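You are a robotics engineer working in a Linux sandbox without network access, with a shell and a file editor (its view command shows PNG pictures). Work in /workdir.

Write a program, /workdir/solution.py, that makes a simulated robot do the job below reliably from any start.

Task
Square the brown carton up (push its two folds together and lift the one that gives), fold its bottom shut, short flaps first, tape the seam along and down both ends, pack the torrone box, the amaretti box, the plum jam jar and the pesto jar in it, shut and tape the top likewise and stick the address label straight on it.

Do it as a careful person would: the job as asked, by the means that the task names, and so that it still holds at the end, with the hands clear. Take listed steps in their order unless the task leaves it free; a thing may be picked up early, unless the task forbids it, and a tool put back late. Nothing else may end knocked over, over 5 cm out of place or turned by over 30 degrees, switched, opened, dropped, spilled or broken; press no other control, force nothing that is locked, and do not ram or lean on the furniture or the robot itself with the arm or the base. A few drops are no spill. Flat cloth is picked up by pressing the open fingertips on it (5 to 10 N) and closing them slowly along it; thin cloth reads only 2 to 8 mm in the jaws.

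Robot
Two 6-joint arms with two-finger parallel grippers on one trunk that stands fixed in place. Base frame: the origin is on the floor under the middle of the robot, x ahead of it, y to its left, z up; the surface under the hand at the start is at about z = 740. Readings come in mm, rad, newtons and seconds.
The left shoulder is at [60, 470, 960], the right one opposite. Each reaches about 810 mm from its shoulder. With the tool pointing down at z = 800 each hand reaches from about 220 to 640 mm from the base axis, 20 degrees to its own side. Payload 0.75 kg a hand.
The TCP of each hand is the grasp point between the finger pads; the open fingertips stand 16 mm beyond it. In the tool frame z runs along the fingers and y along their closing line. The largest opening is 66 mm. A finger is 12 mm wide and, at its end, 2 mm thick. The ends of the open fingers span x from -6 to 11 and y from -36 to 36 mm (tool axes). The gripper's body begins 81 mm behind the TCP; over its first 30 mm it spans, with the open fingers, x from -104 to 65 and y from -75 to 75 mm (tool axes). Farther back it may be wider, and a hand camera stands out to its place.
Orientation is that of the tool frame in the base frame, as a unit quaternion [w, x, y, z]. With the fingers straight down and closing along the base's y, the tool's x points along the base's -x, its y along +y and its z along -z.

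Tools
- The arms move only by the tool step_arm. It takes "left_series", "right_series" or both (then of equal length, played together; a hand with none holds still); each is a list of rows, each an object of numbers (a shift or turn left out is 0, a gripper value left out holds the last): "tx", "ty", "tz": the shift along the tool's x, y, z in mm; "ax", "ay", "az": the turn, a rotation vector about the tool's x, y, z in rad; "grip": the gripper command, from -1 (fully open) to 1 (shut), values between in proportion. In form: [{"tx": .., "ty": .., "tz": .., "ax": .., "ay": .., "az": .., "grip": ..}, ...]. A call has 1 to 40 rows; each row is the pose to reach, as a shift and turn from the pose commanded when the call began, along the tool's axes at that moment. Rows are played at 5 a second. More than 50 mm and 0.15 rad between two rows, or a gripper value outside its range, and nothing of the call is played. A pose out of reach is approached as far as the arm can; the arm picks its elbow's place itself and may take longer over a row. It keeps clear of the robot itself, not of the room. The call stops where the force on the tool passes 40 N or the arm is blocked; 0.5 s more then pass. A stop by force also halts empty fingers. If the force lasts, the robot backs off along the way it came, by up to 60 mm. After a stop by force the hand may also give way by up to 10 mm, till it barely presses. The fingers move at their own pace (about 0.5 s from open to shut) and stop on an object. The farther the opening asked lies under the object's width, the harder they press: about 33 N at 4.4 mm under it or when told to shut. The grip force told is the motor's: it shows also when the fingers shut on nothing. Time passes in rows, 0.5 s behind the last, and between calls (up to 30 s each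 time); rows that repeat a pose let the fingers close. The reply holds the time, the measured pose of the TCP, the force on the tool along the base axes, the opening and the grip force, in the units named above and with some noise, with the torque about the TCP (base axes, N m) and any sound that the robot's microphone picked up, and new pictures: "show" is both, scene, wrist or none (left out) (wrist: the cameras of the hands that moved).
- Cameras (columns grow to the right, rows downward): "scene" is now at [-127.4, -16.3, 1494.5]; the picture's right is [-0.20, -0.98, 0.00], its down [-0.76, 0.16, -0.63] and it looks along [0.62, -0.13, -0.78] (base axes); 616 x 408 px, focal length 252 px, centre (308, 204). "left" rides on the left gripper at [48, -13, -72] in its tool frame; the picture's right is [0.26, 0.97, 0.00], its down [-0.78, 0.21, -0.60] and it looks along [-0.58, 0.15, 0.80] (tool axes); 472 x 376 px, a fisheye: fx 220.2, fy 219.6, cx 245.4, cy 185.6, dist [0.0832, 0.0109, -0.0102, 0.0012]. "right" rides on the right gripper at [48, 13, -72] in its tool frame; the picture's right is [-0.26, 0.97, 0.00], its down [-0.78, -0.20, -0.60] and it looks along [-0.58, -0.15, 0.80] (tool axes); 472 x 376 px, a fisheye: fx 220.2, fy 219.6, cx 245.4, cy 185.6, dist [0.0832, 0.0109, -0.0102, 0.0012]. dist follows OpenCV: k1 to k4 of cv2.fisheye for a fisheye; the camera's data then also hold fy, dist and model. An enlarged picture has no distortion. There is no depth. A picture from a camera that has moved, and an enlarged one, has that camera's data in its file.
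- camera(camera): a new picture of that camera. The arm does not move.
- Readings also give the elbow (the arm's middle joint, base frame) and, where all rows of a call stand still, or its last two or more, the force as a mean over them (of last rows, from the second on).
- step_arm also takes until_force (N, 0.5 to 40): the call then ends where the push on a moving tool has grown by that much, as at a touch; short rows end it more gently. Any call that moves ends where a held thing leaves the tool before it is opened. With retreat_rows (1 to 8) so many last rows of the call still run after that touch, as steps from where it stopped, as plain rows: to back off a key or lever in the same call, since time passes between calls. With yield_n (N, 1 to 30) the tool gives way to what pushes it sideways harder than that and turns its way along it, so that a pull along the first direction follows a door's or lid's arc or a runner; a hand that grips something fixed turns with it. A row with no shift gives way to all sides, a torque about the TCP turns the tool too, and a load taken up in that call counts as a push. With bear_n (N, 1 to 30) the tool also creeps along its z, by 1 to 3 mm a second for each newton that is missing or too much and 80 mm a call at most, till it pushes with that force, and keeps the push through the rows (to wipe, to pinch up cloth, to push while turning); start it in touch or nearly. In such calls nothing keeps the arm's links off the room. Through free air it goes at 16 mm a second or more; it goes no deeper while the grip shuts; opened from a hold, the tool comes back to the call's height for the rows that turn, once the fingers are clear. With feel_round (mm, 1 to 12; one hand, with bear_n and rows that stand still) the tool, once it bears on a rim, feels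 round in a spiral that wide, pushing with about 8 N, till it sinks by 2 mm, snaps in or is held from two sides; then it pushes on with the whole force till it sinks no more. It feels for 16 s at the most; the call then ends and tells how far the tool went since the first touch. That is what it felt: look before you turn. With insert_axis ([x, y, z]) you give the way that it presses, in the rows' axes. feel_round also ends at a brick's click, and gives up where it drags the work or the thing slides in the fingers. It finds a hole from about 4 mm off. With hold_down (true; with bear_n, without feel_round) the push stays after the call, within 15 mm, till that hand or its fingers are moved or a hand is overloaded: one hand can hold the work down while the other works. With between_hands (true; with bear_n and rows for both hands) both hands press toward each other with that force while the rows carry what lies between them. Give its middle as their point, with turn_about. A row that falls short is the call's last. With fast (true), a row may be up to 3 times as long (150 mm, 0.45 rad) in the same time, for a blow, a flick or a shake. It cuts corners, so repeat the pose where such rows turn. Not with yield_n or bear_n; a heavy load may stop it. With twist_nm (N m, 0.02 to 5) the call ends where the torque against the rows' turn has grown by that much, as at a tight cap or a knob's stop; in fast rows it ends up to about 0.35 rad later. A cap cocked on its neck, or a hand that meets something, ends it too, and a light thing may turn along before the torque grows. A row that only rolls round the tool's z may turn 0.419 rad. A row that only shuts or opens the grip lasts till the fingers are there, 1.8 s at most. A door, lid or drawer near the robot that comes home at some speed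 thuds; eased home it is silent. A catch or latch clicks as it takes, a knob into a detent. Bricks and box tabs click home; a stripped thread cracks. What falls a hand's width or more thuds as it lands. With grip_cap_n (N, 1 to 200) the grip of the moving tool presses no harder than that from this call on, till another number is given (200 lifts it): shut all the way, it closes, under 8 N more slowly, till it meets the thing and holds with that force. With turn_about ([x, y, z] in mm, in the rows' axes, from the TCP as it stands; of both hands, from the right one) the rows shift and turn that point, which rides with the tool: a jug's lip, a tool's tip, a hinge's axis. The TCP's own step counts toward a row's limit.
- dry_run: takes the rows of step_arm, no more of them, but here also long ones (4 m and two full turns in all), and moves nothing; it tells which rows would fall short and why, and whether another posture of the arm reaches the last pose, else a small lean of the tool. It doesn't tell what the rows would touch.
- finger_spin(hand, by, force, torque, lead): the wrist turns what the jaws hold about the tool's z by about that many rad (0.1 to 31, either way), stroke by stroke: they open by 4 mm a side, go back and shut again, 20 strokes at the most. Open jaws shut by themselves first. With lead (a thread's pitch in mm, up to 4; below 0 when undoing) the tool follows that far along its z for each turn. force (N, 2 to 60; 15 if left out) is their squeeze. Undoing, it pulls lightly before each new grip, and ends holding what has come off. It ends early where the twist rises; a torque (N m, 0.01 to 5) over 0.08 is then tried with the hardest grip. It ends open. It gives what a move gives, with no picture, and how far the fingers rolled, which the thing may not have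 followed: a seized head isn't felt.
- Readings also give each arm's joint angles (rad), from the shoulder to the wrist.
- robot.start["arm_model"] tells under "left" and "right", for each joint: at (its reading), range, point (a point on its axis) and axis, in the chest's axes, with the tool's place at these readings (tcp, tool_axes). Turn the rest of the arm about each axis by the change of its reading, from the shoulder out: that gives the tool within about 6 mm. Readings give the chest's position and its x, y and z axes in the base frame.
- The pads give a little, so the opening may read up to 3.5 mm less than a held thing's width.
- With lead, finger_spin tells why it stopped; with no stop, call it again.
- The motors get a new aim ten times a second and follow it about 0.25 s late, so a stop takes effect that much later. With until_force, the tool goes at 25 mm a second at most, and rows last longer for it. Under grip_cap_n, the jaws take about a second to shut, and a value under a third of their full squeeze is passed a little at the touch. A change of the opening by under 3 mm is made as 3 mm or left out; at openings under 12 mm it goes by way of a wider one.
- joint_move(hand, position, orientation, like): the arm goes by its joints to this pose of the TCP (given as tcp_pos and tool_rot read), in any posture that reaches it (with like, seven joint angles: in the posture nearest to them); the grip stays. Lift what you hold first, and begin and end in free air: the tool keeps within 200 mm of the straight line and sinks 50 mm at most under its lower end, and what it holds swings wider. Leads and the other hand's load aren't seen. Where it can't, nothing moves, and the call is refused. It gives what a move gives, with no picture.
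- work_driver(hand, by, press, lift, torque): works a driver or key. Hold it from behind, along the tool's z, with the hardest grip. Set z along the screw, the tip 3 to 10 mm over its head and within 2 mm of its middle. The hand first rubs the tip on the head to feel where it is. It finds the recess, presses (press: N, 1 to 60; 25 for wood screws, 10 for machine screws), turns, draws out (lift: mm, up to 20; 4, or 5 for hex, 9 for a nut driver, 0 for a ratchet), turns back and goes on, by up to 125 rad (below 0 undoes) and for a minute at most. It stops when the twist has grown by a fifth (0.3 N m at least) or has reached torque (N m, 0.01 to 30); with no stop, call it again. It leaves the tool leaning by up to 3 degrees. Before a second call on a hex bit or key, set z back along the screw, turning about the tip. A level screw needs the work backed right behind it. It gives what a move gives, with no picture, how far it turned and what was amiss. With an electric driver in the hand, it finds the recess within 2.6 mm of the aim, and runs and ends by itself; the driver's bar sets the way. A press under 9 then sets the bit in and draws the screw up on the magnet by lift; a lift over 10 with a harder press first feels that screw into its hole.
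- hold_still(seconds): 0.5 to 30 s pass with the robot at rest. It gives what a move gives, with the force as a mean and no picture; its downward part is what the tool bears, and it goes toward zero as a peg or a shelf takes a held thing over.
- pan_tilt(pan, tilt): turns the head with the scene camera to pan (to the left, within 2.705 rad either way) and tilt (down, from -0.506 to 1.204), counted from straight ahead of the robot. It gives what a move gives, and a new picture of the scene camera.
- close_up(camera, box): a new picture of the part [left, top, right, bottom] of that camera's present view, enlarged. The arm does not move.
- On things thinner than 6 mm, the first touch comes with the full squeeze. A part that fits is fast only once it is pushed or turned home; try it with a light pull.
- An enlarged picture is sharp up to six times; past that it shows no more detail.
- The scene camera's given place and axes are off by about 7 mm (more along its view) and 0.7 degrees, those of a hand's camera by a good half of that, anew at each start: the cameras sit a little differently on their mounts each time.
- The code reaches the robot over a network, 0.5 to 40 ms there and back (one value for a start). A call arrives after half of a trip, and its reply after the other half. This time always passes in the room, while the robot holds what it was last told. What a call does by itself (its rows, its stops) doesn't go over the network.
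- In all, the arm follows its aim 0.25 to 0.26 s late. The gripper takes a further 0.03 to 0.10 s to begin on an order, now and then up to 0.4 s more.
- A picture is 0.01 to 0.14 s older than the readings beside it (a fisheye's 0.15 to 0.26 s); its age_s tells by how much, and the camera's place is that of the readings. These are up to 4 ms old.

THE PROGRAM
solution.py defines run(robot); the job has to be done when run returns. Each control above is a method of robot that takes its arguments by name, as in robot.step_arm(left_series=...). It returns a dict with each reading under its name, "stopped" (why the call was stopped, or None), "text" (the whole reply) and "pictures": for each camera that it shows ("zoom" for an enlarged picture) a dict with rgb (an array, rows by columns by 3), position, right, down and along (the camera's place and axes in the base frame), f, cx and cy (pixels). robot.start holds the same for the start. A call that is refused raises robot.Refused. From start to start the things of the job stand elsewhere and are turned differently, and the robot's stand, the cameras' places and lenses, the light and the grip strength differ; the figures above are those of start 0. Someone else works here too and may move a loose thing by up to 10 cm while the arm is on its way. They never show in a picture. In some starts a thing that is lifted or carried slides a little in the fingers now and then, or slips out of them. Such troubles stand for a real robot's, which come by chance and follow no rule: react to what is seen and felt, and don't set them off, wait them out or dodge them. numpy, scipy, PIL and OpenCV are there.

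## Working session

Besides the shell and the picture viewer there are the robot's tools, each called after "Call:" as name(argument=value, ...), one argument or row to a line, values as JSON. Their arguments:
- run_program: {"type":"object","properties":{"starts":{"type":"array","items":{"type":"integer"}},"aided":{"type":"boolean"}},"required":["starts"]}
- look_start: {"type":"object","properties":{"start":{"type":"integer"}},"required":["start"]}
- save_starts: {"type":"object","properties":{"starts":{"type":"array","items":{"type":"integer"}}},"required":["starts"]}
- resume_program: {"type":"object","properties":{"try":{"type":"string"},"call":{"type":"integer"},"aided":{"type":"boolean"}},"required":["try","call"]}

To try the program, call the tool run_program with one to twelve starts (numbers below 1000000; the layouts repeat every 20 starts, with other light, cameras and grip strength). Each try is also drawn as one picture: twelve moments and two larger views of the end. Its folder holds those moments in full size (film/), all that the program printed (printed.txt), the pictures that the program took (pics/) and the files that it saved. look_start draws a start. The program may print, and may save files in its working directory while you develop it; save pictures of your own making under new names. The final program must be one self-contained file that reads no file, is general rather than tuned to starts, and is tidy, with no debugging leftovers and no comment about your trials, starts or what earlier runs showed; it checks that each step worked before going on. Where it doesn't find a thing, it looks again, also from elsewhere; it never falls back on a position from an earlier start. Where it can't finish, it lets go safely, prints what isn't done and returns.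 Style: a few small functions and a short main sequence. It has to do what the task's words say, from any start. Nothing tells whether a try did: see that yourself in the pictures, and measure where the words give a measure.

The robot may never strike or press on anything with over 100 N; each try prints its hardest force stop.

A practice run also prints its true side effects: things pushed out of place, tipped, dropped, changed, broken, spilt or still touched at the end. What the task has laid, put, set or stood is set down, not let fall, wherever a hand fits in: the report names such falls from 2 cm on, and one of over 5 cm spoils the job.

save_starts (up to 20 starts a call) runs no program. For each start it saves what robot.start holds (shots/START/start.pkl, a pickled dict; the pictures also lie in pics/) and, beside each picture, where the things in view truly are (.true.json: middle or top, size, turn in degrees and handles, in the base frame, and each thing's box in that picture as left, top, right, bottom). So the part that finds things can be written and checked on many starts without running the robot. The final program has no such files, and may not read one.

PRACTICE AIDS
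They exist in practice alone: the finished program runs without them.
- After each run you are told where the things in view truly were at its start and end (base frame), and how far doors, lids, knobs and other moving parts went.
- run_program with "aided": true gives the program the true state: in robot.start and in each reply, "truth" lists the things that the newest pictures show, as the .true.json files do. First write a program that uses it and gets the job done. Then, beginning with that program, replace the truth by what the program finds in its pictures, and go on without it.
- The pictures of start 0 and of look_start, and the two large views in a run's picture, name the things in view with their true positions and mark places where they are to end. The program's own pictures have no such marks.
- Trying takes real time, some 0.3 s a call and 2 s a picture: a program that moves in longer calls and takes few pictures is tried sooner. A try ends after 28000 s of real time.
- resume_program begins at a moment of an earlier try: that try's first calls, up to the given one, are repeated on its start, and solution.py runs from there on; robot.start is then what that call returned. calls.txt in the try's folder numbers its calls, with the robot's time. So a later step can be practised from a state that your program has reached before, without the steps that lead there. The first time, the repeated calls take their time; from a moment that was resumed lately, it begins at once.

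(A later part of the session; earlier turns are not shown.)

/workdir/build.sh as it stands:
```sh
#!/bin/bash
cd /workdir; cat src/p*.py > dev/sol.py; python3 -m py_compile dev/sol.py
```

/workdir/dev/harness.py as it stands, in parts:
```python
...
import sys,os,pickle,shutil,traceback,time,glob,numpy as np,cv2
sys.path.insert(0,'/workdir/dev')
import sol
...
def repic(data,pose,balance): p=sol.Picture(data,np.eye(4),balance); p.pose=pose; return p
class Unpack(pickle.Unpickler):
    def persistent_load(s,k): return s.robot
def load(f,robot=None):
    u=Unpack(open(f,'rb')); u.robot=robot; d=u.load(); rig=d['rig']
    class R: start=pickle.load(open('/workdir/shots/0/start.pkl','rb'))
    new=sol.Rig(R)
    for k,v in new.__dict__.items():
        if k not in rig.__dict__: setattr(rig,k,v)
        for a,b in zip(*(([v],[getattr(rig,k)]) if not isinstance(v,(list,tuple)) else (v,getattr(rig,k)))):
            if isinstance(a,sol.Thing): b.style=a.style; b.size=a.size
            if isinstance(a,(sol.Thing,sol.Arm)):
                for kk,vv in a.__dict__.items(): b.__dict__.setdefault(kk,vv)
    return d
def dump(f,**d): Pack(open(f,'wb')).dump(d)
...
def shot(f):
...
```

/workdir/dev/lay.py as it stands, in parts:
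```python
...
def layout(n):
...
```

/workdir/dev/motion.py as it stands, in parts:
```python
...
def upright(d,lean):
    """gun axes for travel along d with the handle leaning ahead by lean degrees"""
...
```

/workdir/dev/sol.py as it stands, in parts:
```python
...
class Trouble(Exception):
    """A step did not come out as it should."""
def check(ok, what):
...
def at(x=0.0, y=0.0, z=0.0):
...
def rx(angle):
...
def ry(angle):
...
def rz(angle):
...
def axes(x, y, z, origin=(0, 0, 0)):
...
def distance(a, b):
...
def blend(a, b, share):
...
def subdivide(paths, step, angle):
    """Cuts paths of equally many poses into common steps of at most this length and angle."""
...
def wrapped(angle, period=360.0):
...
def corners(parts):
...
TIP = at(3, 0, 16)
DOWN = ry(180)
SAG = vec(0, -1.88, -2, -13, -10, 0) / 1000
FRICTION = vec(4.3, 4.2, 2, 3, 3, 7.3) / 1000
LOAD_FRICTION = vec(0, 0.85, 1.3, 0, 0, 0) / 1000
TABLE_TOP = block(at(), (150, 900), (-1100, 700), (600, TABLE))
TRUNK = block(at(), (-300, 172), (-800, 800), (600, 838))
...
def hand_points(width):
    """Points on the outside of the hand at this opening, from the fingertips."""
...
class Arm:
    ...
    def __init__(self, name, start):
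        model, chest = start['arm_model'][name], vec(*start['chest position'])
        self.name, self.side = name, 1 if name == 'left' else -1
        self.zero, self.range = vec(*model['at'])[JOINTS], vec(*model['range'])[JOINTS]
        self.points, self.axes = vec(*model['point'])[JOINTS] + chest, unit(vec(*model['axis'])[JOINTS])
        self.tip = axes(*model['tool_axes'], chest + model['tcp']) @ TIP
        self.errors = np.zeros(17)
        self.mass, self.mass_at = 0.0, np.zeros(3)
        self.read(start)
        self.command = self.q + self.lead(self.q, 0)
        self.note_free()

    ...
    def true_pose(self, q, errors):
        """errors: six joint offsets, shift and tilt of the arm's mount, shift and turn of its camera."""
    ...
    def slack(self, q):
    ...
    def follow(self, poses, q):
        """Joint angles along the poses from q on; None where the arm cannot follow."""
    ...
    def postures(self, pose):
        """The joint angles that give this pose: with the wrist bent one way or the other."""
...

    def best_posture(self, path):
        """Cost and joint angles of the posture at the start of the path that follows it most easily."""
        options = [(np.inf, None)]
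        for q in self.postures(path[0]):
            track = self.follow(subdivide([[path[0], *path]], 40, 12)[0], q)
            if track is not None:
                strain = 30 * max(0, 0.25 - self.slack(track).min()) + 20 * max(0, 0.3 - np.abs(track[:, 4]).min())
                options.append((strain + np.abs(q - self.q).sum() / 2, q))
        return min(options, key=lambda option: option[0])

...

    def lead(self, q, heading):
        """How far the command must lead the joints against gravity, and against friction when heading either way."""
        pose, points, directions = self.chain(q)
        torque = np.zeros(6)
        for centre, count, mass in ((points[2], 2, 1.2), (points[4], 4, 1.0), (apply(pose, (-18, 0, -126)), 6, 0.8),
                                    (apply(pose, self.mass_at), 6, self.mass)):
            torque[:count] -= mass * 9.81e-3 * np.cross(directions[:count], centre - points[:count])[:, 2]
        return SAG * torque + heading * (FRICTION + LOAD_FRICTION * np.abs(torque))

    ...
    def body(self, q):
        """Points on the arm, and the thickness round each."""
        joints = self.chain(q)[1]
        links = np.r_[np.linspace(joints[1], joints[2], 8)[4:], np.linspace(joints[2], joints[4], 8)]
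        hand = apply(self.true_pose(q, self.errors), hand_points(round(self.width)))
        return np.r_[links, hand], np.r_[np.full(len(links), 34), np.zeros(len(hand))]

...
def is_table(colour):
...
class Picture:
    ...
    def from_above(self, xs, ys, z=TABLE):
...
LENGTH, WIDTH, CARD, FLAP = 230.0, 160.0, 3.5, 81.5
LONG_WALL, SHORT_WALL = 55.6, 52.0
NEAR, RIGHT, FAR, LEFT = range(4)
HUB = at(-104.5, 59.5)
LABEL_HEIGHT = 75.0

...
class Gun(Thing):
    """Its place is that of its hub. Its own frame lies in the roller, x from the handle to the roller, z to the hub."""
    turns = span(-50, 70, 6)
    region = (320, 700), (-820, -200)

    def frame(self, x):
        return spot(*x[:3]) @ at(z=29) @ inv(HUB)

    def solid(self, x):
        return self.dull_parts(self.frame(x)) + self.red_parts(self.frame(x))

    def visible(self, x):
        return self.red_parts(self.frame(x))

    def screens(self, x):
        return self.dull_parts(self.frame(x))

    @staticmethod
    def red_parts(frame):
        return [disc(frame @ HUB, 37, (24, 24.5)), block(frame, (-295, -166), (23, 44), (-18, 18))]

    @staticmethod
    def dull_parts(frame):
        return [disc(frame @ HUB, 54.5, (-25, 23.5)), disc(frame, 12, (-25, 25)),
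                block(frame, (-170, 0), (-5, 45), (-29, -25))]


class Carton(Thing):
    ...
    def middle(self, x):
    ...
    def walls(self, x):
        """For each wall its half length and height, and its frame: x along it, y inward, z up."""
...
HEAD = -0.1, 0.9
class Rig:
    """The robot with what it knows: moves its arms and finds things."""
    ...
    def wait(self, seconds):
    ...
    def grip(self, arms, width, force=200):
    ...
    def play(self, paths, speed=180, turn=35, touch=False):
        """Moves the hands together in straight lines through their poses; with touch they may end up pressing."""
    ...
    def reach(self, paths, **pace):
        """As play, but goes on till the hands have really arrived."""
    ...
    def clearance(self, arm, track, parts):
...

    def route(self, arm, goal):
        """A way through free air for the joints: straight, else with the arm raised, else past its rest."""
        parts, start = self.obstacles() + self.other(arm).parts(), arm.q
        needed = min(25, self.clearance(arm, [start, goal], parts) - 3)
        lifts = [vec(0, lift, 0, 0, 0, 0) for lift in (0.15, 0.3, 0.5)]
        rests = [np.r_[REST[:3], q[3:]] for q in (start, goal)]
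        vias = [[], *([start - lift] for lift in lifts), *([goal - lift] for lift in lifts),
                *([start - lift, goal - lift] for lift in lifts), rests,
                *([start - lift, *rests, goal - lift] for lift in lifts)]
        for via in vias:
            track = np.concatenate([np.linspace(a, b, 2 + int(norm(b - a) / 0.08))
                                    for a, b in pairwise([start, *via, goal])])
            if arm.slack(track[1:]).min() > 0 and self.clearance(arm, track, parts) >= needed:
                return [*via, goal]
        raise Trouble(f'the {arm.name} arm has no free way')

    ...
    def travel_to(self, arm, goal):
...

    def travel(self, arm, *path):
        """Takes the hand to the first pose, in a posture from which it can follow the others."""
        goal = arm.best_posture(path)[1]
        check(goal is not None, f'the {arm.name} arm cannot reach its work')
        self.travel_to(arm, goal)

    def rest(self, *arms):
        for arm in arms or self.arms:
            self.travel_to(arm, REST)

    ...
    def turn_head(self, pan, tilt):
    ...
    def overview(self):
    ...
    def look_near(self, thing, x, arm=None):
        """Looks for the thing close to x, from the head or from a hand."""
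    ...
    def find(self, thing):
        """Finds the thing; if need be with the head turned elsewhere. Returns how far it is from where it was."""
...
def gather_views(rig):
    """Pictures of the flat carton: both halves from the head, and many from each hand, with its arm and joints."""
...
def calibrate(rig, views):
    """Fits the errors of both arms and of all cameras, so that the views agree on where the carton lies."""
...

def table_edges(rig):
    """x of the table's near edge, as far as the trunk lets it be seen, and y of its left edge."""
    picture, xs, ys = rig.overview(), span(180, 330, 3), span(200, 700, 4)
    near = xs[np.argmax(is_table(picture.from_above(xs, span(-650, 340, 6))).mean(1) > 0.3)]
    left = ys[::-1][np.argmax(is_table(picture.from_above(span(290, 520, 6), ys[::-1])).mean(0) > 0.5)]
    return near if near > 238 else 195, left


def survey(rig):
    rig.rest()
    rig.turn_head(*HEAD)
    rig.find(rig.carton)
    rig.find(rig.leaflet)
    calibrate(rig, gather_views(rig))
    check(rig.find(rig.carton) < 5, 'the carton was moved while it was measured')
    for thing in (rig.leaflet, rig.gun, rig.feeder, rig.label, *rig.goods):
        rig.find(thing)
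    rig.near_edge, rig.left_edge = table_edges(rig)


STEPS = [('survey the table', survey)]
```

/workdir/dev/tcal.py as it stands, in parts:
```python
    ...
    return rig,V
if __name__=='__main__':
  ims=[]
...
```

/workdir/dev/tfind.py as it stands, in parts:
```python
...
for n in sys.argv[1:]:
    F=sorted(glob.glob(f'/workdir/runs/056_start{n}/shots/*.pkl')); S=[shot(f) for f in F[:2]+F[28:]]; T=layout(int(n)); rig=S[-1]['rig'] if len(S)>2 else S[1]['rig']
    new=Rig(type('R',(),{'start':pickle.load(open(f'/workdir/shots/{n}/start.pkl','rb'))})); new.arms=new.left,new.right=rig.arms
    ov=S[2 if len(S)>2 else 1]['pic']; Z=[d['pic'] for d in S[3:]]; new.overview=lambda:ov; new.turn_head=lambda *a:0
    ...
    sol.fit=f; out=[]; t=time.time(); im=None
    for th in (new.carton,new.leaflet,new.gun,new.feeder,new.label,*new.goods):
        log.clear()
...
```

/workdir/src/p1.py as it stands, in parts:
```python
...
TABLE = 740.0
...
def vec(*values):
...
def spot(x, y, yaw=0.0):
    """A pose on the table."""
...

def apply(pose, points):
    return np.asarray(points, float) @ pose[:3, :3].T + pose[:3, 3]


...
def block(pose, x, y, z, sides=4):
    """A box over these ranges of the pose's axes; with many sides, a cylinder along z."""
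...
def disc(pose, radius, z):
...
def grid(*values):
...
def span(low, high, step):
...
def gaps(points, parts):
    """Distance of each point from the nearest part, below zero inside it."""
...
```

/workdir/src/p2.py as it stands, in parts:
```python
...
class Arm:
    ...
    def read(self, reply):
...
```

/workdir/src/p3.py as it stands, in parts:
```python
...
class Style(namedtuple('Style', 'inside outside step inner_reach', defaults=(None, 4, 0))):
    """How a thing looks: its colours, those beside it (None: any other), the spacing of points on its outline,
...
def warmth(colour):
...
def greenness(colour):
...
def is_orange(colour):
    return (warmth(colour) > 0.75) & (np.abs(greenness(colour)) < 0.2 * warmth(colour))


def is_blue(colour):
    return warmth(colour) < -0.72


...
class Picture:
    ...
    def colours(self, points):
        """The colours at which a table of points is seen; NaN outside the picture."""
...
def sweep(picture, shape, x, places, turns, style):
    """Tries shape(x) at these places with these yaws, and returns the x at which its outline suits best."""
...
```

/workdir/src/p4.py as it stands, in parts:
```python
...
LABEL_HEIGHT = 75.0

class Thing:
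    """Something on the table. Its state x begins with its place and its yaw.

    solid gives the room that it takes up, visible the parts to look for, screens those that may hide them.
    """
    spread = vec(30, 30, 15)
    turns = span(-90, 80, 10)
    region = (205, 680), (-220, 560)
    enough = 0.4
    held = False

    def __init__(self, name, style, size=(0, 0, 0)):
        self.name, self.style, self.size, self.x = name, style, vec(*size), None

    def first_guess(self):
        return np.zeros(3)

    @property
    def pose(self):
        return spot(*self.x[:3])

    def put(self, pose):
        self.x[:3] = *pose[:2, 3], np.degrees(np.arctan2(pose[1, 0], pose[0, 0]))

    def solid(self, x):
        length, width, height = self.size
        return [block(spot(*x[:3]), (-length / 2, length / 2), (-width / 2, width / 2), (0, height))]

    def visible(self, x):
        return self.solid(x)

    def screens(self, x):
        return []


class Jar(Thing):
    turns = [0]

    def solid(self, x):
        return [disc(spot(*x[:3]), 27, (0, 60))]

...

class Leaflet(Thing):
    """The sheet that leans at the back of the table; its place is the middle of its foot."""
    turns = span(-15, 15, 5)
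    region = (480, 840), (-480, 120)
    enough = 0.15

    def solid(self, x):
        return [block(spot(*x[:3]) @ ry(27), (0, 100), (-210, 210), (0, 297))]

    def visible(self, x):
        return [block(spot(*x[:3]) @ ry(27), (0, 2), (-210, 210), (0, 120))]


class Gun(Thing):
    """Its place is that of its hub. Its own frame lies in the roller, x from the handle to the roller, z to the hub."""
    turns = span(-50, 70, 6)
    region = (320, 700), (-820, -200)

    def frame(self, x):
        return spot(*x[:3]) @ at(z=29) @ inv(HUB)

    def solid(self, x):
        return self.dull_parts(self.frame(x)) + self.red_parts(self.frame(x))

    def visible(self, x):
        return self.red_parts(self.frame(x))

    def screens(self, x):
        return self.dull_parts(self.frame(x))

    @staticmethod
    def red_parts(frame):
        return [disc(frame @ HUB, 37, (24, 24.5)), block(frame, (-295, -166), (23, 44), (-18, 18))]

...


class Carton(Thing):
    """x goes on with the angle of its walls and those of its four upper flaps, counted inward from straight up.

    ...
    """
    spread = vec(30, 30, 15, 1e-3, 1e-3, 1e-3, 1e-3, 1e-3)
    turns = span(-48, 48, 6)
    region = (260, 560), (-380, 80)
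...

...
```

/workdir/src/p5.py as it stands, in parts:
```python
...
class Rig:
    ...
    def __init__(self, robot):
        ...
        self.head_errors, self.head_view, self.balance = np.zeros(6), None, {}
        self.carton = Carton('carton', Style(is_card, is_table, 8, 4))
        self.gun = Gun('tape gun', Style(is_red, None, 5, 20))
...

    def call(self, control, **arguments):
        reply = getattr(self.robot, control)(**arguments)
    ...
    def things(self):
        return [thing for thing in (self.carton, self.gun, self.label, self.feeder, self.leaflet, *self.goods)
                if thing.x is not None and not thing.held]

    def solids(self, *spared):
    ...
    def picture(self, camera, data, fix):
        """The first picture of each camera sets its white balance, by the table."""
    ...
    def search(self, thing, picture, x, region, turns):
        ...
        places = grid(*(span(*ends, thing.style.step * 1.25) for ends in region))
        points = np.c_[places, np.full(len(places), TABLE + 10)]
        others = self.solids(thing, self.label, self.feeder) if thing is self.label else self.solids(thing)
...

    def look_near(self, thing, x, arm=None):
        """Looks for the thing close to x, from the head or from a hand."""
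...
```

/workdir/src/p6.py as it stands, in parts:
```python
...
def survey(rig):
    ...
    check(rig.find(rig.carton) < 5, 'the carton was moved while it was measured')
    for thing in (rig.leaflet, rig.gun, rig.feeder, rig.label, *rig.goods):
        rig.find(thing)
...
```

View /workdir/v/a.png

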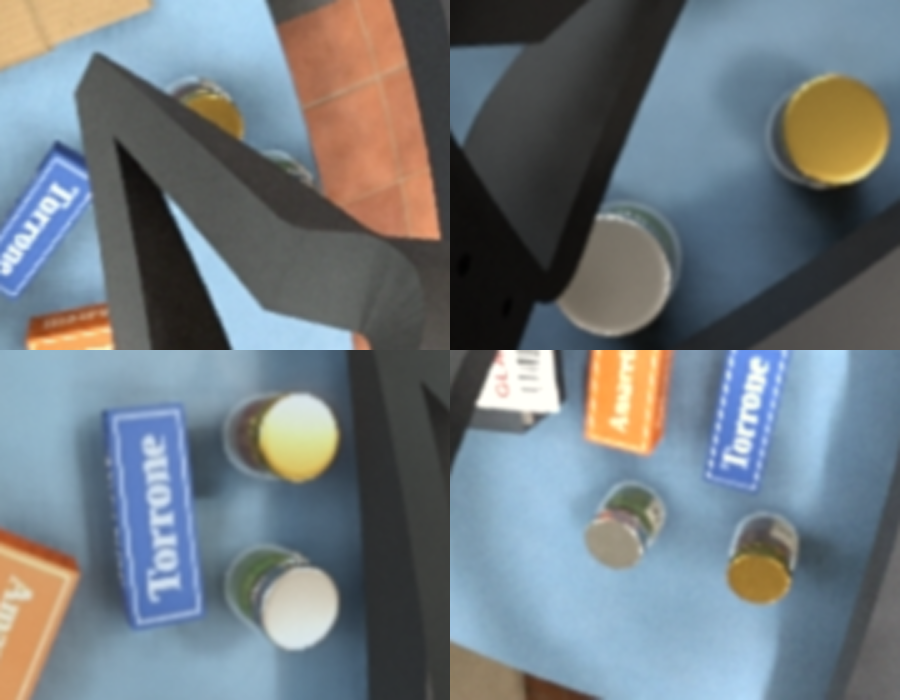

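```bash
cd /workdir && python3 - <<'E'
import re
def sub(f,a,b,n=1):
    s=open(f).read(); assert s.count(a)>=1,(f,a); open(f,'w').write(s.replace(a,b) if n==0 else s.replace(a,b,n))
sub('src/p3.py',"""    return (warmth(colour) > 0.75) & (np.abs(greenness(colour)) < 0.2 * warmth(colour))""","""    return (warmth(colour) > 0.5) & (np.abs(greenness(colour)) < 0.25 * warmth(colour))""")
sub('src/p3.py',"""    return warmth(colour) < -0.72""","""    return (warmth(colour) < -0.25) & (greenness(colour) < -0.02) & (colour[..., 2] > 60)""")
s=open('src/p4.py').read()
a=s.index('class Thing:'); b=s.index('class Leaflet')
s=s[:a]+'''class Thing:
    """Something on the table. Its state x begins with its place and its yaw.

    solid gives the room that it takes up, visible the parts to look for, screens those that may hide them.
    """
    spread = vec(30, 30, 15)
    enough = 0.4
    x = None

    def first_guess(self):
        return np.zeros(3)

    @property
    def pose(self):
        return spot(*self.x[:3])

    def put(self, pose):
        self.x = np.r_[pose[:2, 3], yaw_of(pose), self.x[3:]]

    def visible(self, x):
        return self.solid(x)

    def screens(self, x):
        return []

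    def likely(self, picture, places):
        return np.full(len(places), True)


class Box(Thing):
    style = Style(off_table, is_table)
    turns = span(-90, 80, 10)
    region = (205, 700), (-220, 560)
    squeeze = 10

    def __init__(self, name, colour, size):
        self.name, self.colour, self.size = name, colour, vec(*size)

    def solid(self, x):
        length, width, height = self.size
        return [block(spot(*x[:3]), (-length / 2, length / 2), (-width / 2, width / 2), (0, height))]

    def top_colours(self, picture, places):
        points = np.c_[places, np.full(len(places), TABLE + self.size[2])]
        return picture.colours(points[:, None] + grid((-12, 0, 12), (-12, 0, 12), [0]))

    def likely(self, picture, places):
        return self.colour(self.top_colours(picture, places)).mean(1) > 0.3


class Jar(Box):
    turns = [0]
    squeeze = 15

    def solid(self, x):
        return [disc(spot(*x[:3]), 27, (0, 60))]

    def visible(self, x):
        return [disc(spot(*x[:3]), 23.5, (4, 60))]


class Label(Thing):
    """The label on its feeder; its x axis runs along it, away from the end that stands over the feeder's edge."""
    name, style = 'label', Style(is_white)
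    turns = span(-50, 50, 10)
    region = (400, 720), (-100, 350)

    def solid(self, x):
        return [block(spot(*x[:3]), (-33, 87), (-62, 62), (0, LABEL_HEIGHT))] + self.visible(x)

    def visible(self, x):
        return [block(spot(*x[:3]), (-57, 57), (-38, 38), (LABEL_HEIGHT, LABEL_HEIGHT + 0.2))]


'''+s[b:]
s=s.replace('''    turns = span(-15, 15, 5)
''','''    name, style = 'leaflet', Style(is_lid, is_table, 10)
    turns = span(-15, 15, 5)
''').replace('''    turns = span(-50, 70, 6)
''','''    name, style = 'tape gun', Style(is_red, None, 5, 20)
    turns = span(-50, 70, 6)
''').replace('''    spread = vec(30, 30, 15, 1e-3, 1e-3, 1e-3, 1e-3, 1e-3)
''','''    name, style = 'carton', Style(is_card, is_table, 8, 4)
    spread = vec(30, 30, 15, 1e-3, 1e-3, 1e-3, 1e-3, 1e-3)
''')
open('src/p4.py','w').write(s)
sub('src/p1.py','''def apply(pose, points):''','''def yaw_of(pose):
    return np.degrees(np.arctan2(pose[1, 0], pose[0, 0]))


def apply(pose, points):''')
s=open('src/p5.py').read()
a=s.index("        self.carton = Carton("); b=s.index("    def call(")
s=s[:a]+'''        self.carton, self.gun, self.label, self.leaflet = Carton(), Gun(), Label(), Leaflet()
        self.goods = [Box('torrone box', is_blue, (130, 45, 30)), Box('amaretti box', is_orange, (110, 55, 36)),
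                      Jar('first jar', is_lid, (54, 54, 60)), Jar('second jar', is_lid, (54, 54, 60))]

'''+s[b:]
s=s.replace("self.label, self.feeder, self.leaflet, *self.goods)\n                if thing.x is not None and not thing.held]","self.label, self.leaflet, *self.goods)\n                if thing.x is not None]")
a=s.index("        points = np.c_[places, np.full(len(places), TABLE + 10)]"); b=s.index("    def look_near")
s=s[:a]+'''        places = places[gaps(np.c_[places, np.full(len(places), TABLE + 10)], self.solids(thing)) > 15]
        places = places[thing.likely(picture, places)] if len(places) else places
        return sweep(picture, thing.visible, x, places, turns, thing.style) if len(places) else x

'''+s[b:]
open('src/p5.py','w').write(s)
sub('src/p6.py','rig.gun, rig.feeder, rig.label','rig.gun, rig.label')
sub('dev/tfind.py','new.gun,new.feeder,','new.gun,')
sub('dev/tfind.py','T=layout(int(n));','T=layout(int(n)); T.update(S[1]["T"]);')
sub('dev/harness.py',"""            if isinstance(a,sol.Thing): b.style=a.style; b.size=a.size
""","")
sub('dev/harness.py',"""class Unpack(pickle.Unpickler):
""","""class Unpack(pickle.Unpickler):
    def find_class(s,m,n):
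        if m=='sol' and not hasattr(sol,n): return sol.Thing
        return super().find_class(m,n)
""")
E
./build.sh && python3 dev/tfind.py 1 2 11 16 3 6 9 12 18 19 2>&1 | cut -c1-330
```

```text
1 2s (np.float64(252.0), np.float64(544.0)) cart [13 -2] [7.6] leaf [ 766. -151.    2.] [5.] tape [48  9] [6.4] labe [11  1] [8.1] torr [10 -1] [5.3] amar [10  1] [9.2] firs [8 0] [7.8] seco [9 0] [8.3]
2 2s (195, np.float64(444.0)) cart [ 1 -1] [7.8] leaf [ 644. -238.   -0.] [4.3] tape [27 24] [6.5] labe [3 0] [9.1] torr [ 1 -1] [6.2] amar [3 0] [9.9] firs [4 0] [8.1] seco [3 1] [6.5]
11 2s (195, np.float64(380.0)) cart [-18  -4] [5.6] leaf [-118   13] [4.8] tape [24 19] [5.5] labe [-22  -8] [9.7] torr [-18  -7] [6.5] amar [-16 -11] [8.] firs [-11  -9] [7.3] seco [-10  -7] [8.]
16 3s (195, np.float64(452.0)) cart [-1  2] [9.6] leaf [-90  11] [5.] tape [32 22] [6.7] labe [0 4] [9.6] torr [-3  3] [8.] amar [-1  4] [10.] firs [-3  3] [7.4] seco [-2  2] [8.6]
3 3s (195, np.float64(448.0)) cart [-3 -2] [9.1] leaf [ 670. -138.   -1.] [4.1] tape [35  4] [7.4] labe [ 0 -1] [9.6] torr [-2  0] [8.6] amar [ 0 -1] [10.] firs [0 0] [9.1] seco [0 0] [7.4]
6 2s (195, np.float64(496.0)) cart [10  5] [5.5] leaf [-81  14] [5.6] tape [45 24] [6.5] labe [10  4] [9.5] torr [10  3] [7.6] amar [11  4] [9.8] firs [12  3] [7.1] seco [12  3] [9.5]
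9 2s (195, np.float64(544.0)) cart [-4 -2] [8.8] leaf [ 667. -153.   -7.] [5.5] tape [23 25] [7.8] labe [-3 -1] [9.6] torr [-6 -1] [7.5] amar [-3  0] [10.] firs [-4  1] [5.8] seco [-5 -1] [6.9]
12 3s (np.float64(240.0), np.float64(492.0)) cart [-4 -5] [9.1] leaf [ 717. -296.   -4.] [5.] tape [30 12] [7.8] labe [-3 -2] [9.6] torr [-6 -3] [8.] amar [-4 -3] [10.] firs [-5 -2] [7.3] seco [-4 -2] [7.9]
18 3s (np.float64(246.0), np.float64(544.0)) cart [ 5 -1] [7.8] leaf [ 741. -199.    2.] [5.] tape [40  4] [7.7] labe [6 0] [9.6] torr [5 1] [9.] amar [6 0] [9.3] firs [5 1] [7.2] seco [ 5 -1] [7.2]
19 3s (195, np.float64(504.0)) cart [2 4] [9.2] leaf [ 648. -239.    0.] [5.2] tape [40 13] [7.4] labe [3 6] [9.6] torr [2 5] [9.3] amar [3 6] [10.] firs [2 7] [5.1] seco [0 6] [6.]
```

```bash
cd /workdir && cat > dev/ed.py <<'E'
def sub(f,a,b,n=1):
    f=f if '/' in f else f'/workdir/src/{f}.py'; s=open(f).read(); assert a in s,(f,a); assert n==0 or s.count(a)==1,('ambiguous',f,a); open(f,'w').write(s.replace(a,b))
def cut(f,a,b,new):
    """replaces from the start of a up to the start of b (None: the end)"""
    f=f if '/' in f else f'/workdir/src/{f}.py'; s=open(f).read(); i=s.index(a); j=len(s) if b is None else s.index(b,i+1); open(f,'w').write(s[:i]+new+s[j:])
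E
python3 - <<'E'
import sys; sys.path[:0]=['dev']
from ed import *
sub('p2',"DOWN = ry(180)\n","DOWN = ry(180)\nSIDEWAYS = rz(90) @ DOWN\n")
sub('p2',"""        self.mass, self.mass_at = 0.0, np.zeros(3)
""","""        self.held, self.load, self.mass = None, np.zeros((0, 3)), 0.0
""")
sub('p2',"(apply(pose, self.mass_at), 6, self.mass)):","(apply(pose, self.load.sum(0) / max(len(self.load), 1)), 6, self.mass)):")
cut('p2',"    def best_posture","    def lead",'''    def track(self, path):
        """Joint angles along the path, in the posture that follows it most easily; None where none does."""
        def effort(track):
            strain = 30 * max(0, 0.25 - self.slack(track).min()) + 20 * max(0, 0.3 - np.abs(track[:, 4]).min())
            return strain + np.abs(track[0] - self.q).sum() / 2

        poses = subdivide([[path[0], *path]], 40, 12)[0]
        tracks = [self.follow(poses, q) for q in self.postures(path[0])]
        return min((track for track in tracks if track is not None), key=effort, default=None)

''')
sub('p2',"hand = apply(self.true_pose(q, self.errors), hand_points(round(self.width)))","hand = apply(self.true_pose(q, self.errors), np.r_[hand_points(round(self.width)), self.load])")
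sub('p5',"                if thing.x is not None]","                if thing.x is not None and thing not in (self.left.held, self.right.held)]")
cut('p5',"    def travel(self","    def rest(",'''    def travel(self, paths):
        """Takes each hand to its first pose, in a posture from which it can follow the others."""
        for arm, path in paths.items():
            track = arm.track(path)
            check(track is not None, f'the {arm.name} arm cannot reach its work')
            self.travel_to(arm, track[0])

''')
sub('p5',"    def route(self",'''    def room(self, paths, *spared):
        """How near the arms come to things along these paths; -inf where they cannot follow them."""
        least, parts = np.inf, [TRUNK, *self.solids(*spared)]
        for arm, path in paths.items():
            track = arm.track(path)
            if track is None:
                return -np.inf
            least = min(least, self.clearance(arm, track, parts), self.clearance(arm, track, [TABLE_TOP]) + 20)
        return least

    def both(self, path_of):
        return {arm: path_of(arm.side) for arm in self.arms}

    def route(self''')
sub('p4',"    squeeze = 10\n","    squeeze, opening, mass = 10, 66, 0.1\n")
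sub('p4',"    squeeze = 15\n","    squeeze, mass = 15, 0.15\n")
sub('p4',"""    def top_colours(""","""    @property
    def thickness(self):
        return self.size[1]

    def grasps(self, leans=(0, 25, -25)):
        return [at(z=19) @ rz(turn) @ ry(lean) @ DOWN for lean in leans for turn in (0, 180)]

    def top_colours(""")
sub('p4',"""        return [disc(spot(*x[:3]), 23.5, (4, 60))]
""","""        return [disc(spot(*x[:3]), 23.5, (4, 60))]

    def grasps(self, leans=(0,)):
        return [at(z=41) @ rz(turn) @ ry(lean) @ DOWN for lean in leans for turn in span(0, 330, 30)]
""")
sub('p4',"""    region = (320, 700), (-820, -200)
""","""    region = (320, 700), (-820, -200)
    squeeze, opening, thickness, mass = 200, 45, 22, 0.3
""")
sub('p4',"""    def solid(self, x):
        return self.dull_parts""","""    def grasps(self):
        return [at(z=29) @ inv(HUB) @ HANDLE @ rx(180)]

    def solid(self, x):
        return self.dull_parts""")
sub('p4',"HUB = at(-104.5, 59.5)\n","HUB, HANDLE = at(-104.5, 59.5), at(-182, 33.5, -6)\n")
cut('p6',"def table_edges",None,'''def table_edges(rig):
    """x of the table's near edge, as far as the trunk lets it be seen, and y of its right and left edges."""
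    picture, xs, ys = rig.overview(), span(180, 330, 3), span(-1100, 700, 4)
    near = xs[np.argmax(is_table(picture.from_above(xs, span(-650, 340, 6))).mean(1) > 0.3)]
    seen = ys[is_table(picture.from_above(span(290, 620, 6), ys)).mean(0) > 0.3]
    return near if near > 238 else 195, seen[0], seen[-1]


def survey(rig):
    rig.rest()
    rig.turn_head(*HEAD)
    rig.find(rig.carton)
    rig.find(rig.leaflet)
    calibrate(rig, gather_views(rig))
    check(rig.find(rig.carton) < 5, 'the carton was moved while it was measured')
    for thing in (rig.leaflet, rig.gun, rig.label, *rig.goods):
        rig.find(thing)
    rig.edges, rig.gun_home = table_edges(rig), rig.gun.pose
    x = np.clip(rig.edges[0] + 105, 325, 370)
    rig.packing_place = spot(x, 30 - 0.6 * (360 - x))
    rig.opening_place = spot(x + 5, min(-170, rig.label.x[1] - 300))


''')
E
cat > src/p7.py <<'E'
# ---------------------------------------------------------------------------------------------- making up the carton

def haul(rig, hands, start, goal, lift=0.0):
    """Moves the carton from start to goal with hands that press on it, and makes up for their lag."""
    way = [at(z=lift) @ blend(start, goal, share) @ inv(start) for share in span(0, 1, 0.25)]
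    rig.play({arm: [move @ hands[arm] for move in way] for arm in rig.arms}, speed=70, turn=20, touch=True)
    lag = {arm: at(*(arm.aim - arm.pose)[:2, 3]) for arm in rig.arms}
    mean = blend(*lag.values(), 0.5)
    rig.play({arm: [mean @ arm.aim, at(z=-lift) @ arm.aim] for arm in rig.arms}, speed=50, touch=True)
    rig.carton.put(goal)


def near_enough(pose, goal, shift=12, turn=4):
    return distance(pose, goal) < shift and abs(wrapped(yaw_of(pose) - yaw_of(goal))) < turn


def at_fold(pose, side, y, z):
    """A hand with the edges of its fingertips at this point of the lying carton, leaning away from it."""
    return pose @ at(-5, y, z) @ rx(-30 if side > 0 else 35) @ SIDEWAYS @ at(-5 * side)


def on_flat(pose, side, z=0.0):
    return at_fold(pose, side, 75 if side > 0 else -235, z + (9 if side > 0 else 11.5))


def slide_flat(rig):
    """Slides the flat carton to where there is room to open it."""
    carton, goal = rig.carton, rig.opening_place
    rig.grip(rig.arms, 56)
    for _ in range(4):
        rig.find(carton)
        start = carton.pose
        if near_enough(start, goal):
            return
        rig.travel(rig.both(lambda side: [on_flat(start, side, 70), on_flat(start, side), on_flat(goal, side)]))
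        if rig.find(carton) < 15:
            rig.reach(rig.both(lambda side: [on_flat(start, side, 16)]))
            rig.play(rig.both(lambda side: [on_flat(start, side)]), speed=30, touch=True)
            haul(rig, rig.both(lambda side: on_flat(start, side)), start, goal)
            rig.play({arm: [at(z=5) @ arm.pose, at(y=60 * arm.side, z=70) @ arm.pose] for arm in rig.arms})
    raise Trouble('the flat carton does not slide into place')


def square_up(rig):
    """Pushes the two folds together, lifts the right one and bends the walls over till they stay upright."""
    carton, left, right = rig.carton, rig.left, rig.right

    def arc(angle, radius):
        return at_fold(pose, -1, -111 - radius * np.cos(np.radians(angle)), 3.5 + radius * np.sin(np.radians(angle)))

    def beside(z):
        return rig.both(lambda side: [at_fold(pose, side, 124 if side > 0 else -285, z)])

    pose = carton.pose
    rig.travel({left: beside(70)[left] + beside(5)[left], right: beside(70)[right] + [arc(0, 160), arc(140, 154)]})
    check(rig.find(carton) < 15, 'the carton was moved')
    pose = carton.pose
    rig.reach(beside(25))
    rig.play(beside(1), speed=30, touch=True)
    pose = at(z=right.pose[2, 3] - beside(5.5)[right][0][2, 3]) @ pose
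    rig.play({right: [at_fold(pose, -1, -285, 14)]})
    rig.reach({right: [at_fold(pose, -1, -283, 9.5)]}, speed=20)
    rig.play({left: [at_fold(carton.pose, 1, 110, 4)], right: [at_fold(pose, -1, -265, 9.5)]}, speed=20, touch=True)
    rig.play({right: [at_fold(pose, -1, y, z) for y, z in ((-260, 20), (-255, 35), (-245, 55), (-235, 75))]},
             speed=25, touch=True)
    check(-266 < apply(inv(pose) @ right.pose, (-5, 0, 0))[1] < -244, 'the right fold does not give')
    rig.play({left: [at_fold(carton.pose, 1, 117, 5)], right: [arc(35, 156)]}, speed=50, touch=True)
    rig.play({right: [arc(angle, 156) for angle in span(45, 90, 9)] + [arc(90, 152)]}, speed=50, touch=True)
    rig.play({left: [at_fold(pose, 1, 135, 20), at_fold(pose, 1, 300, 190)]})
    rig.play({right: [arc(angle, 153) for angle in span(100, 140, 10)]}, speed=50, touch=True)
    rig.wait(3)
    rig.play({right: [arc(angle, 160) for angle in (130, 120, 110)] + [arc(100, 190)]}, speed=50)
    rig.play({right: [at(y=-170) @ right.pose]})
    carton.x[3] = 78
    rig.find(carton)
    check(carton.x[3] > 62, 'the walls fall back')


def clasp(axis, side, gap):
    """A level hand that presses on an end wall of the carton."""
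    return axis @ axes((1, 0, 0), (0, 0, side), (0, -side, 0), (0, side * gap, 0))


def rolling(start, goal, angle, side):
    """The way of a hand that helps to lift the carton by its axis, roll it away from the robot and set it down."""
    up, over = (at(z=TABLE + 195 - axis[2, 3]) @ axis for axis in (start, goal))
    carry = [start, *(up @ ry(turn) for turn in span(0, angle, 45)), over @ ry(angle), goal @ ry(angle)]
    return ([at(z=70) @ clasp(start, side, 175), clasp(start, side, 145)], [clasp(axis, side, 107) for axis in carry],
            [clasp(carry[-1], side, 145), at(z=70) @ clasp(carry[-1], side, 175)])


def roll_over(rig, start_of, goal, angle, width):
    rig.grip(rig.arms, width)
    rig.travel(rig.both(lambda side: sum(rolling(start_of(), goal, angle, side), [])))
    check(rig.find(rig.carton) < 15, 'the carton was moved')
    ways = rig.both(lambda side: rolling(start_of(), goal, angle, side))
    rig.reach({arm: way[0] for arm, way in ways.items()})
    rig.play({arm: way[1][:1] for arm, way in ways.items()}, speed=40, touch=True)
    check(distance(rig.left.pose, rig.right.pose) > 225, 'the hands do not hold the carton')
    rig.play({arm: way[1][1:] for arm, way in ways.items()}, speed=90, touch=True)
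    rig.play({arm: way[2] for arm, way in ways.items()}, speed=90)


def stand_on_head(rig):
    """Stands the opened carton on its top flaps."""
    carton, place = rig.carton, rig.packing_place
    roll_over(rig, lambda: carton.pose @ at(y=-80 * np.cos(np.radians(carton.x[3])), z=110), place @ at(27, 0, 134), 90, 66)
    carton.stance, carton.x[3] = 'inverted', 89
    carton.put(place)
    rig.find(carton)


def turning_goal(rig):
    return rig.packing_place @ at(z=82)


def turn_upright(rig):
    carton = rig.carton
    shift_carton(rig, rig.packing_place)
    roll_over(rig, lambda: carton.pose @ at(z=110), turning_goal(rig), 180, 32)
    carton.stance, carton.x[3:] = 'upright', (90, 0, 0, 0, 0)
    carton.put(rig.packing_place)
    rig.find(carton)


def on_end(middle, side, gap, z=0.0):
    """A hand that presses on an end wall from above."""
    return middle @ at(y=side * gap, z=z + 10) @ rx(-45 * side) @ SIDEWAYS


def shift_carton(rig, goal):
    """Takes the standing carton between both hands to another place."""
    carton = rig.carton
    for _ in range(4):
        rig.find(carton)
        if near_enough(carton.pose, goal, 14, 5):
            return
        start, end = carton.middle(carton.x), goal @ inv(carton.pose) @ carton.middle(carton.x)
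        rig.grip(rig.arms, 66)
        rig.travel(rig.both(lambda side: [on_end(start, side, 175, 60), on_end(start, side, 110), on_end(end, side, 110)]))
        if rig.find(carton) < 15:
            start = carton.middle(carton.x)
            rig.reach(rig.both(lambda side: [on_end(start, side, 145)]))
            rig.play(rig.both(lambda side: [on_end(start, side, 108)]), speed=40, touch=True)
            haul(rig, rig.both(lambda side: on_end(start, side, 108)), carton.pose, goal,
                 8 if carton.stance == 'inverted' else 0)
            rig.play(rig.both(lambda side: [on_end(end, side, 145), on_end(end, side, 175, 60)]), speed=90)
    raise Trouble('the carton does not slide into place')


def at_flap(carton, wall, angle, radius, off, turn):
    """A hand turned so, its tip this far off the outside of a flap; beside the edge of one that stands outward."""
    _, height, frame = carton.walls(carton.x)[wall]
    edge = frame @ at(z=height) @ rx(-angle) @ at(z=FLAP) @ rx(min(angle, 0) if off > 0 else 0)
    return at(*apply(edge, (0, -off, radius - FLAP))) @ rz(carton.x[2]) @ turn @ DOWN


def astride_short(carton, side, angle, off):
    """An open hand astride an end wall, with its inner finger on the short flap."""
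    lean = np.interp(angle, (0, 90, 135, 160), (32, 25, 22, 12))
    return at_flap(carton, LEFT if side > 0 else RIGHT, angle, 46, off, rx(-side * lean)) @ at(y=side * 34)


def at_short(carton, side, angle, off):
    return at_flap(carton, LEFT if side > 0 else RIGHT, angle, 60, off, rx(-side * 12))


def at_long(carton, side, angle, off):
    """The left hand works the near flap and the right hand the far one, so that their pushes cancel."""
    return at_flap(carton, NEAR if side > 0 else FAR, angle, 62, off, ry(-19 if side > 0 else 4) @ rx(-35 * side))


def bend(rig, hand_at, walls, end, off, rest):
    """Bends two opposite flaps together to the angle end, and keeps them there till their creases have set."""
    carton, way = rig.carton, np.sign(off)

    def paths(side):
        begin = way * min(way * carton.x[4:][walls]) - way * 5
        first, last = hand_at(carton, side, begin, off + way * 14), hand_at(carton, side, rest - way * 25, off + way * 10)
        return ([at(y=side * 70, z=75) @ first, at(z=55) @ first, first],
                [hand_at(carton, side, angle, off) for angle in span(begin, end, 15)],
                [hand_at(carton, side, angle, off + way * 3) for angle in span(end, rest - way * 25, 15)[1:]]
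                + [at(z=45) @ last, at(y=side * 130, z=80) @ last])

    rig.travel(rig.both(lambda side: sum(paths(side), [])))
    check(rig.find(carton) < 15, 'the carton was moved')
    ways = rig.both(paths)
    rig.reach({arm: way[0] for arm, way in ways.items()})
    rig.play({arm: way[1] for arm, way in ways.items()}, speed=60, touch=True)
    rig.wait(13)
    rig.play({arm: way[2] for arm, way in ways.items()}, speed=100)
    carton.x[4:][walls] = rest
    rig.find(carton)


def fold_short_flaps(rig):
    rig.grip(rig.arms, 66)
    bend(rig, astride_short, [LEFT, RIGHT], 166, 2.75, 94)
    check(min(rig.carton.x[4:][[LEFT, RIGHT]]) > 80, 'the short flaps spring back')


def fold_long_flaps(rig):
    rig.grip(rig.arms, 0)
    bend(rig, at_long, [NEAR, FAR], 102, 5, 52)
    check(min(rig.carton.x[4:][[NEAR, FAR]]) > 38, 'the long flaps spring back')


def spread_flaps(rig):
    """Bends the top flaps outward, so that a hand can reach into the carton."""
    rig.grip(rig.arms, 0)
    bend(rig, at_long, [NEAR, FAR], -112, -5, -58)
    bend(rig, at_short, [LEFT, RIGHT], -112, -4, -58)
    check(max(rig.carton.x[4:]) < -40, 'the top flaps do not stay open')


E
cat > src/p8.py <<'E'
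# ------------------------------------------------------------------------------------------------ goods and tools

HOVER = at(z=75)


def surface_points(parts, step=22):
    return np.concatenate([apply(pose, grid(*(span(-size, size, step) for size in half))) for pose, half, _ in parts])


def work_points(rig):
    """Points that the carton and the hands will pass before the goods are packed."""
    flats = [blend(rig.carton.pose, rig.opening_place, share) for share in span(0, 1, 0.34)]
    room = [block(flat, (-140, 140), (-278, 118), (10, 10)) for flat in flats]
    room.append(block(rig.packing_place, (-155, 155), (-200, 190), (20, 20)))
    hands = []
    for side in (-1, 1):
        hands += [on_flat(flat, side) for flat in flats]
        hands += [at_fold(rig.opening_place, side, 135 if side > 0 else -300, 5)]
        hands += [clasp(axis, side, gap) for gap in (107, 150)
                  for axis in (rig.opening_place @ at(z=110), turning_goal(rig) @ ry(180))]
    return np.concatenate([surface_points(room), *(apply(hand, hand_points(60)) for hand in hands)])


def carrying(rig, thing, grasp, goal):
    """The way of the hand that takes the thing to the goal, as low as the other things allow."""
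    start = thing.pose
    own = apply(inv(start), surface_points(thing.solid(thing.x), 28))
    for height in (2, 12) if thing is rig.gun else (14, 50, 78, 95):
        way = [at(z=height) @ blend(start, goal, share) for share in span(0, 1, 0.1)]
        if gaps(np.concatenate([apply(pose, own) for pose in way]), rig.solids(thing)).min() > 8:
            break
    return [HOVER @ start @ grasp, start @ grasp, way[0] @ grasp, way[-1] @ grasp, at(z=-1.5) @ goal @ grasp,
            HOVER @ goal @ grasp]


def roomiest(rig, arm, thing, paths, enough=14):
    """The first path along which the arm has enough room, or else the one with the most; and that room."""
    best = -np.inf, None
    for path in paths:
        best = max(best, (rig.room({arm: path}, thing), path), key=lambda option: option[0])
        if best[0] > enough:
            break
    return best


def take(rig, arm, thing, path):
    """Takes hold of the thing at the second pose of the path, after a last look from the first."""
    before = thing.pose
    rig.grip([arm], thing.opening)
    rig.travel({arm: path})
    check(rig.look_near(thing, thing.x, arm) and near_enough(thing.pose, before, 15, 10), f'the {thing.name} was moved')
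    grasp = thing.pose @ inv(before) @ path[1]
    rig.reach({arm: [at(z=45) @ grasp]})
    rig.reach({arm: [grasp]}, speed=70)
    rig.grip([arm], 0, thing.squeeze)
    check(abs(arm.width + 1 - thing.thickness) < 4.5, f'the {thing.name} is not in the fingers')
    arm.held, arm.load = thing, apply(inv(arm.pose), surface_points(thing.solid(thing.x), 40))
    return grasp


def release(rig, arm, width):
    arm.held, arm.load, arm.mass = None, np.zeros((0, 3)), 0.0
    rig.grip([arm], width)


def carry(rig, arm, thing, path):
    """Takes the thing up and sets it down again at the last pose but one."""
    grasp = take(rig, arm, thing, path)
    arm.mass = 0 if thing is rig.gun else thing.mass
    rig.play({arm: [at(z=path[2][2, 3] - path[1][2, 3]) @ grasp]}, speed=90)
    rig.reach({arm: path[3:-2]}, speed=130)
    check(arm.width > thing.thickness - 6, f'the {thing.name} slipped out')
    rig.reach({arm: [at(z=min(8, path[-3][2, 3] - path[-2][2, 3])) @ path[-2]]}, speed=90)
    rig.play({arm: [path[-2]]}, speed=25, touch=True)
    check(arm.width > thing.thickness - 6, f'the {thing.name} slipped out')
    release(rig, arm, min(66, thing.thickness + 10))
    rig.play({arm: [path[-1]]}, speed=110)


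def move_to(rig, arm, thing, goals):
    """Moves the thing to the first of the goals that the hand can take it to."""
    for goal in goals:
        room, path = roomiest(rig, arm, thing, (carrying(rig, thing, grasp, goal) for grasp in thing.grasps()))
        if room > -8:
            carry(rig, arm, thing, path)
            thing.put(goal)
            check(rig.look_near(thing, thing.x, arm), f'the {thing.name} is not where it was set down')
            return
    raise Trouble(f'the {thing.name} cannot be moved out of the way')


def waits_well(rig, arm, thing, x, busy, margin):
    """Whether the thing would be on the table there, out of the way and easy to take up."""
    parts, (near, right, left) = thing.solid(x), rig.edges
    points = corners(parts)
    return (points[:, 0].min() > near - 20 + margin and right + margin < points[:, 1].min()
            and points[:, 1].max() < left - margin and gaps(busy, parts).min() > margin
            and gaps(surface_points(parts), rig.solids(thing)).min() > 2 * margin
            and any(rig.room({arm: [HOVER @ spot(*x) @ grasp, spot(*x) @ grasp]}, thing) > margin
                    for grasp in thing.grasps()[:2]))


def set_aside(rig, thing):
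    """Moves a thing out of the way of the work, if it lies there."""
    arm, busy = rig.right if thing is rig.gun else rig.left, work_points(rig)
    rig.find(thing)
    if waits_well(rig, arm, thing, thing.x, busy, 6):
        return
    if thing is rig.gun:
        places = sorted(grid(span(430, 550, 30), span(-860, -520, 20), (0, 15)), key=lambda x: norm(x - thing.x))
    else:
        places = sorted(grid(span(235, 600, 15), span(190, 540, 15), [0] if isinstance(thing, Jar) else (0, 90)),
                        key=lambda x: -x[1] - 0.3 * x[0])
    move_to(rig, arm, thing, (spot(*x) for x in places if waits_well(rig, arm, thing, x, busy, 14)))


def make_room(rig):
    for thing in (rig.gun, *sorted(rig.goods, key=lambda thing: -thing.x[1])):
        insist(rig, set_aside, thing)


def pack(rig, thing, place):
    """Sets the thing down at a place in the carton; the fingers close along the seam."""
    arm, carton = rig.left, rig.carton
    rig.find(thing)
    rig.find(carton)
    start, over = thing.pose, at(z=175)
    paths = ([HOVER @ start @ grasp, start @ grasp, over @ start @ grasp, over @ goal, goal, over @ goal]
             for grasp in thing.grasps([0]) for turn in (0, 180)
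             for goal in [carton.pose @ place @ at(z=grasp[2, 3] - 1.5) @ rz(turn) @ DOWN])
    room, path = max(((rig.room({arm: path}, thing, carton), path) for path in paths), key=lambda option: option[0])
    check(room > -8, f'the hand cannot take the {thing.name} into the carton')
    carry(rig, arm, thing, path)
    thing.x = None
    rig.play({arm: [at(y=150) @ arm.pose]})


def push_along(rig, start, end):
    """Pushes a packed box toward the left end with the shut fingers."""
    arm, way = rig.left, [rig.carton.pose @ at(y=y, z=z) @ DOWN for y, z in ((start, 190), (start, 29), (end, 29))]
    rig.grip([arm], 0)
    rig.travel({arm: way})
    rig.reach({arm: way[:2]}, speed=120)
    rig.play({arm: way[2:]}, speed=40, touch=True)
    rig.play({arm: [at(y=-10) @ way[2], way[0], at(y=150) @ way[0]]})


def pack_goods(rig):
    """The low boxes go to the ends, where the short flaps dip in, and the jars between them."""
    torrone, amaretti, plum, pesto = rig.goods
    insist(rig, pack, torrone, at(0, -53, 7))
    insist(rig, pack, amaretti, at(0, 50, 7))
    insist(rig, push_along, 8, 48)
    insist(rig, pack, plum, at(38, 9, 3.5))
    insist(rig, pack, pesto, at(-38, 9, 3.5))


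E
cat > src/p9.py <<'E'
# ------------------------------------------------------------------------------------------------ tape and label

UPRIGHT_GUN = axes((0, 0, -1), (0, -1, 0), (-1, 0, 0))
DROOP = 36


def lid_of(carton, place=None):
    """The middle of the shut carton's upper face."""
    return (carton.pose if place is None else place) @ inv(carton.pose) @ carton.middle(carton.x) @ at(z=LONG_WALL + CARD / 2)


def gun_in_hand(droop):
    return inv(rx(180)) @ ry(droop) @ inv(HANDLE)


def rolled(lid, y, z, lean):
    """The gun with its roller at this point over the seam, and its handle leaning ahead."""
    return lid @ at(0, y, z) @ rx(-lean) @ UPRIGHT_GUN


def tape_stroke(lid):
    """The gun's poses: to the right end; up it and along the seam; on and down the left end; cutting; away."""
    end = LENGTH / 2 + CARD
    legs = ([(-end - 70, 30, -55), (-end - 35, -52, -70)],
            [(-end + 3, -52, -70), (-end + 3, -8, -70), (-end + 1, 0, -50), (-end + 8, 3, -25), (-end + 40, 3, -10),
             (-15, 3, 0)],
            [(end - 30, 3, 10), (end - 2, 3, 25), (end + 1, -4, 48), (end - 3, -16, 66), (end - 3, -52, 66)],
            [(end + 2, -52, 40)], [(end + 45, -45, 40), (end + 45, 50, 30)])
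    return [[rolled(lid, *point) for point in leg] for leg in legs]


def holding_flaps(lid, z):
    return lid @ at(0, 80, z) @ rx(-50) @ SIDEWAYS @ at(5)


def holding_side(lid, z):
    return lid @ at(62, 50, z) @ ry(38) @ rx(-20) @ DOWN


def taping_room(rig, place):
    lid, hand = lid_of(rig.carton, place), inv(gun_in_hand(DROOP))
    stroke = sum(tape_stroke(lid), [])
    gun = corners([part for pose in stroke for part in Gun.red_parts(pose)])
    room = gaps(gun, rig.solids(rig.carton, rig.gun)).min()
    left = [holding_flaps(lid, 90), holding_flaps(lid, 0), holding_side(lid, 30), holding_side(lid, 0)]
    return room if room < 25 else min(room, rig.room({rig.right: [pose @ hand for pose in stroke], rig.left: left}, rig.carton, rig.gun))


E
./build.sh && cat > dev/world.py <<'E'
"""a rig with the true layout of a surveyed start, for offline checks"""
import sys; sys.path[:0]=['/workdir/dev']
from harness import *
from sol import *
def world(n,robot=None):
    if robot is None: robot=type('R',(),{'start':pickle.load(open(f'/workdir/shots/{n}/start.pkl','rb'))})
    rig=Rig(robot); W=pickle.load(open('/workdir/state/worlds.pkl','rb'))[n]
    for th,x in zip((rig.carton,rig.leaflet,rig.gun,rig.label,*rig.goods),W['x']): th.x=x.copy()
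    rig.edges=W['edges']; return rig
if __name__=='__main__':
    W={}
    for n in (1,2,3,6,9,11,12,16,18,19):
        F=sorted(glob.glob(f'/workdir/runs/056_start{n}/shots/*.pkl')); S=[shot(f) for f in F[:2]+F[28:]]; rig=S[-1]['rig'] if len(S)>2 else S[1]['rig']
        new=Rig(type('R',(),{'start':pickle.load(open(f'/workdir/shots/{n}/start.pkl','rb'))})); new.arms=new.left,new.right=rig.arms
        ov=S[2 if len(S)>2 else 1]['pic']; new.overview=lambda:ov; new.turn_head=lambda *a:0; new.zoom=lambda P,m:ov
        ths=(new.carton,new.leaflet,new.gun,new.label,*new.goods)
        for th in ths: new.find(th)
        W[n]={'x':[th.x for th in ths],'edges':table_edges(new)}; print(n,np.array(W[n]['edges']),[th.x[:3].round().astype(int).tolist() for th in ths[1:4]])
    pickle.dump(W,open('/workdir/state/worlds.pkl','wb'))
E
python3 dev/world.py
```

```text
1 [ 252. -856.  544.] [[766, -151, 2], [601, -459, 10], [631, 189, 16]]
2 [ 195. -948.  444.] [[644, -238, 0], [483, -523, 29], [501, 108, 7]]
3 [ 195. -948.  448.] [[670, -138, -1], [478, -542, -3], [556, 44, -7]]
6 [ 195. -876.  496.] [[544, -148, -5], [488, -475, 5], [516, 177, 1]]
9 [ 195. -848.  544.] [[667, -153, -7], [466, -464, 31], [597, 144, 27]]
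11 [ 195. -972.  380.] [[593, -343, -2], [430, -593, 5], [478, 78, -13]]
12 [ 240. -908.  492.] [[717, -296, -4], [478, -497, 15], [623, 67, 1]]
16 [ 195. -944.  452.] [[626, -289, -4], [422, -556, 20], [555, 45, 10]]
18 [ 246. -852.  544.] [[741, -199, 2], [539, -435, -3], [621, 177, -6]]
19 [ 195. -888.  504.] [[648, -239, 0], [398, -522, 1], [492, 88, 13]]
```

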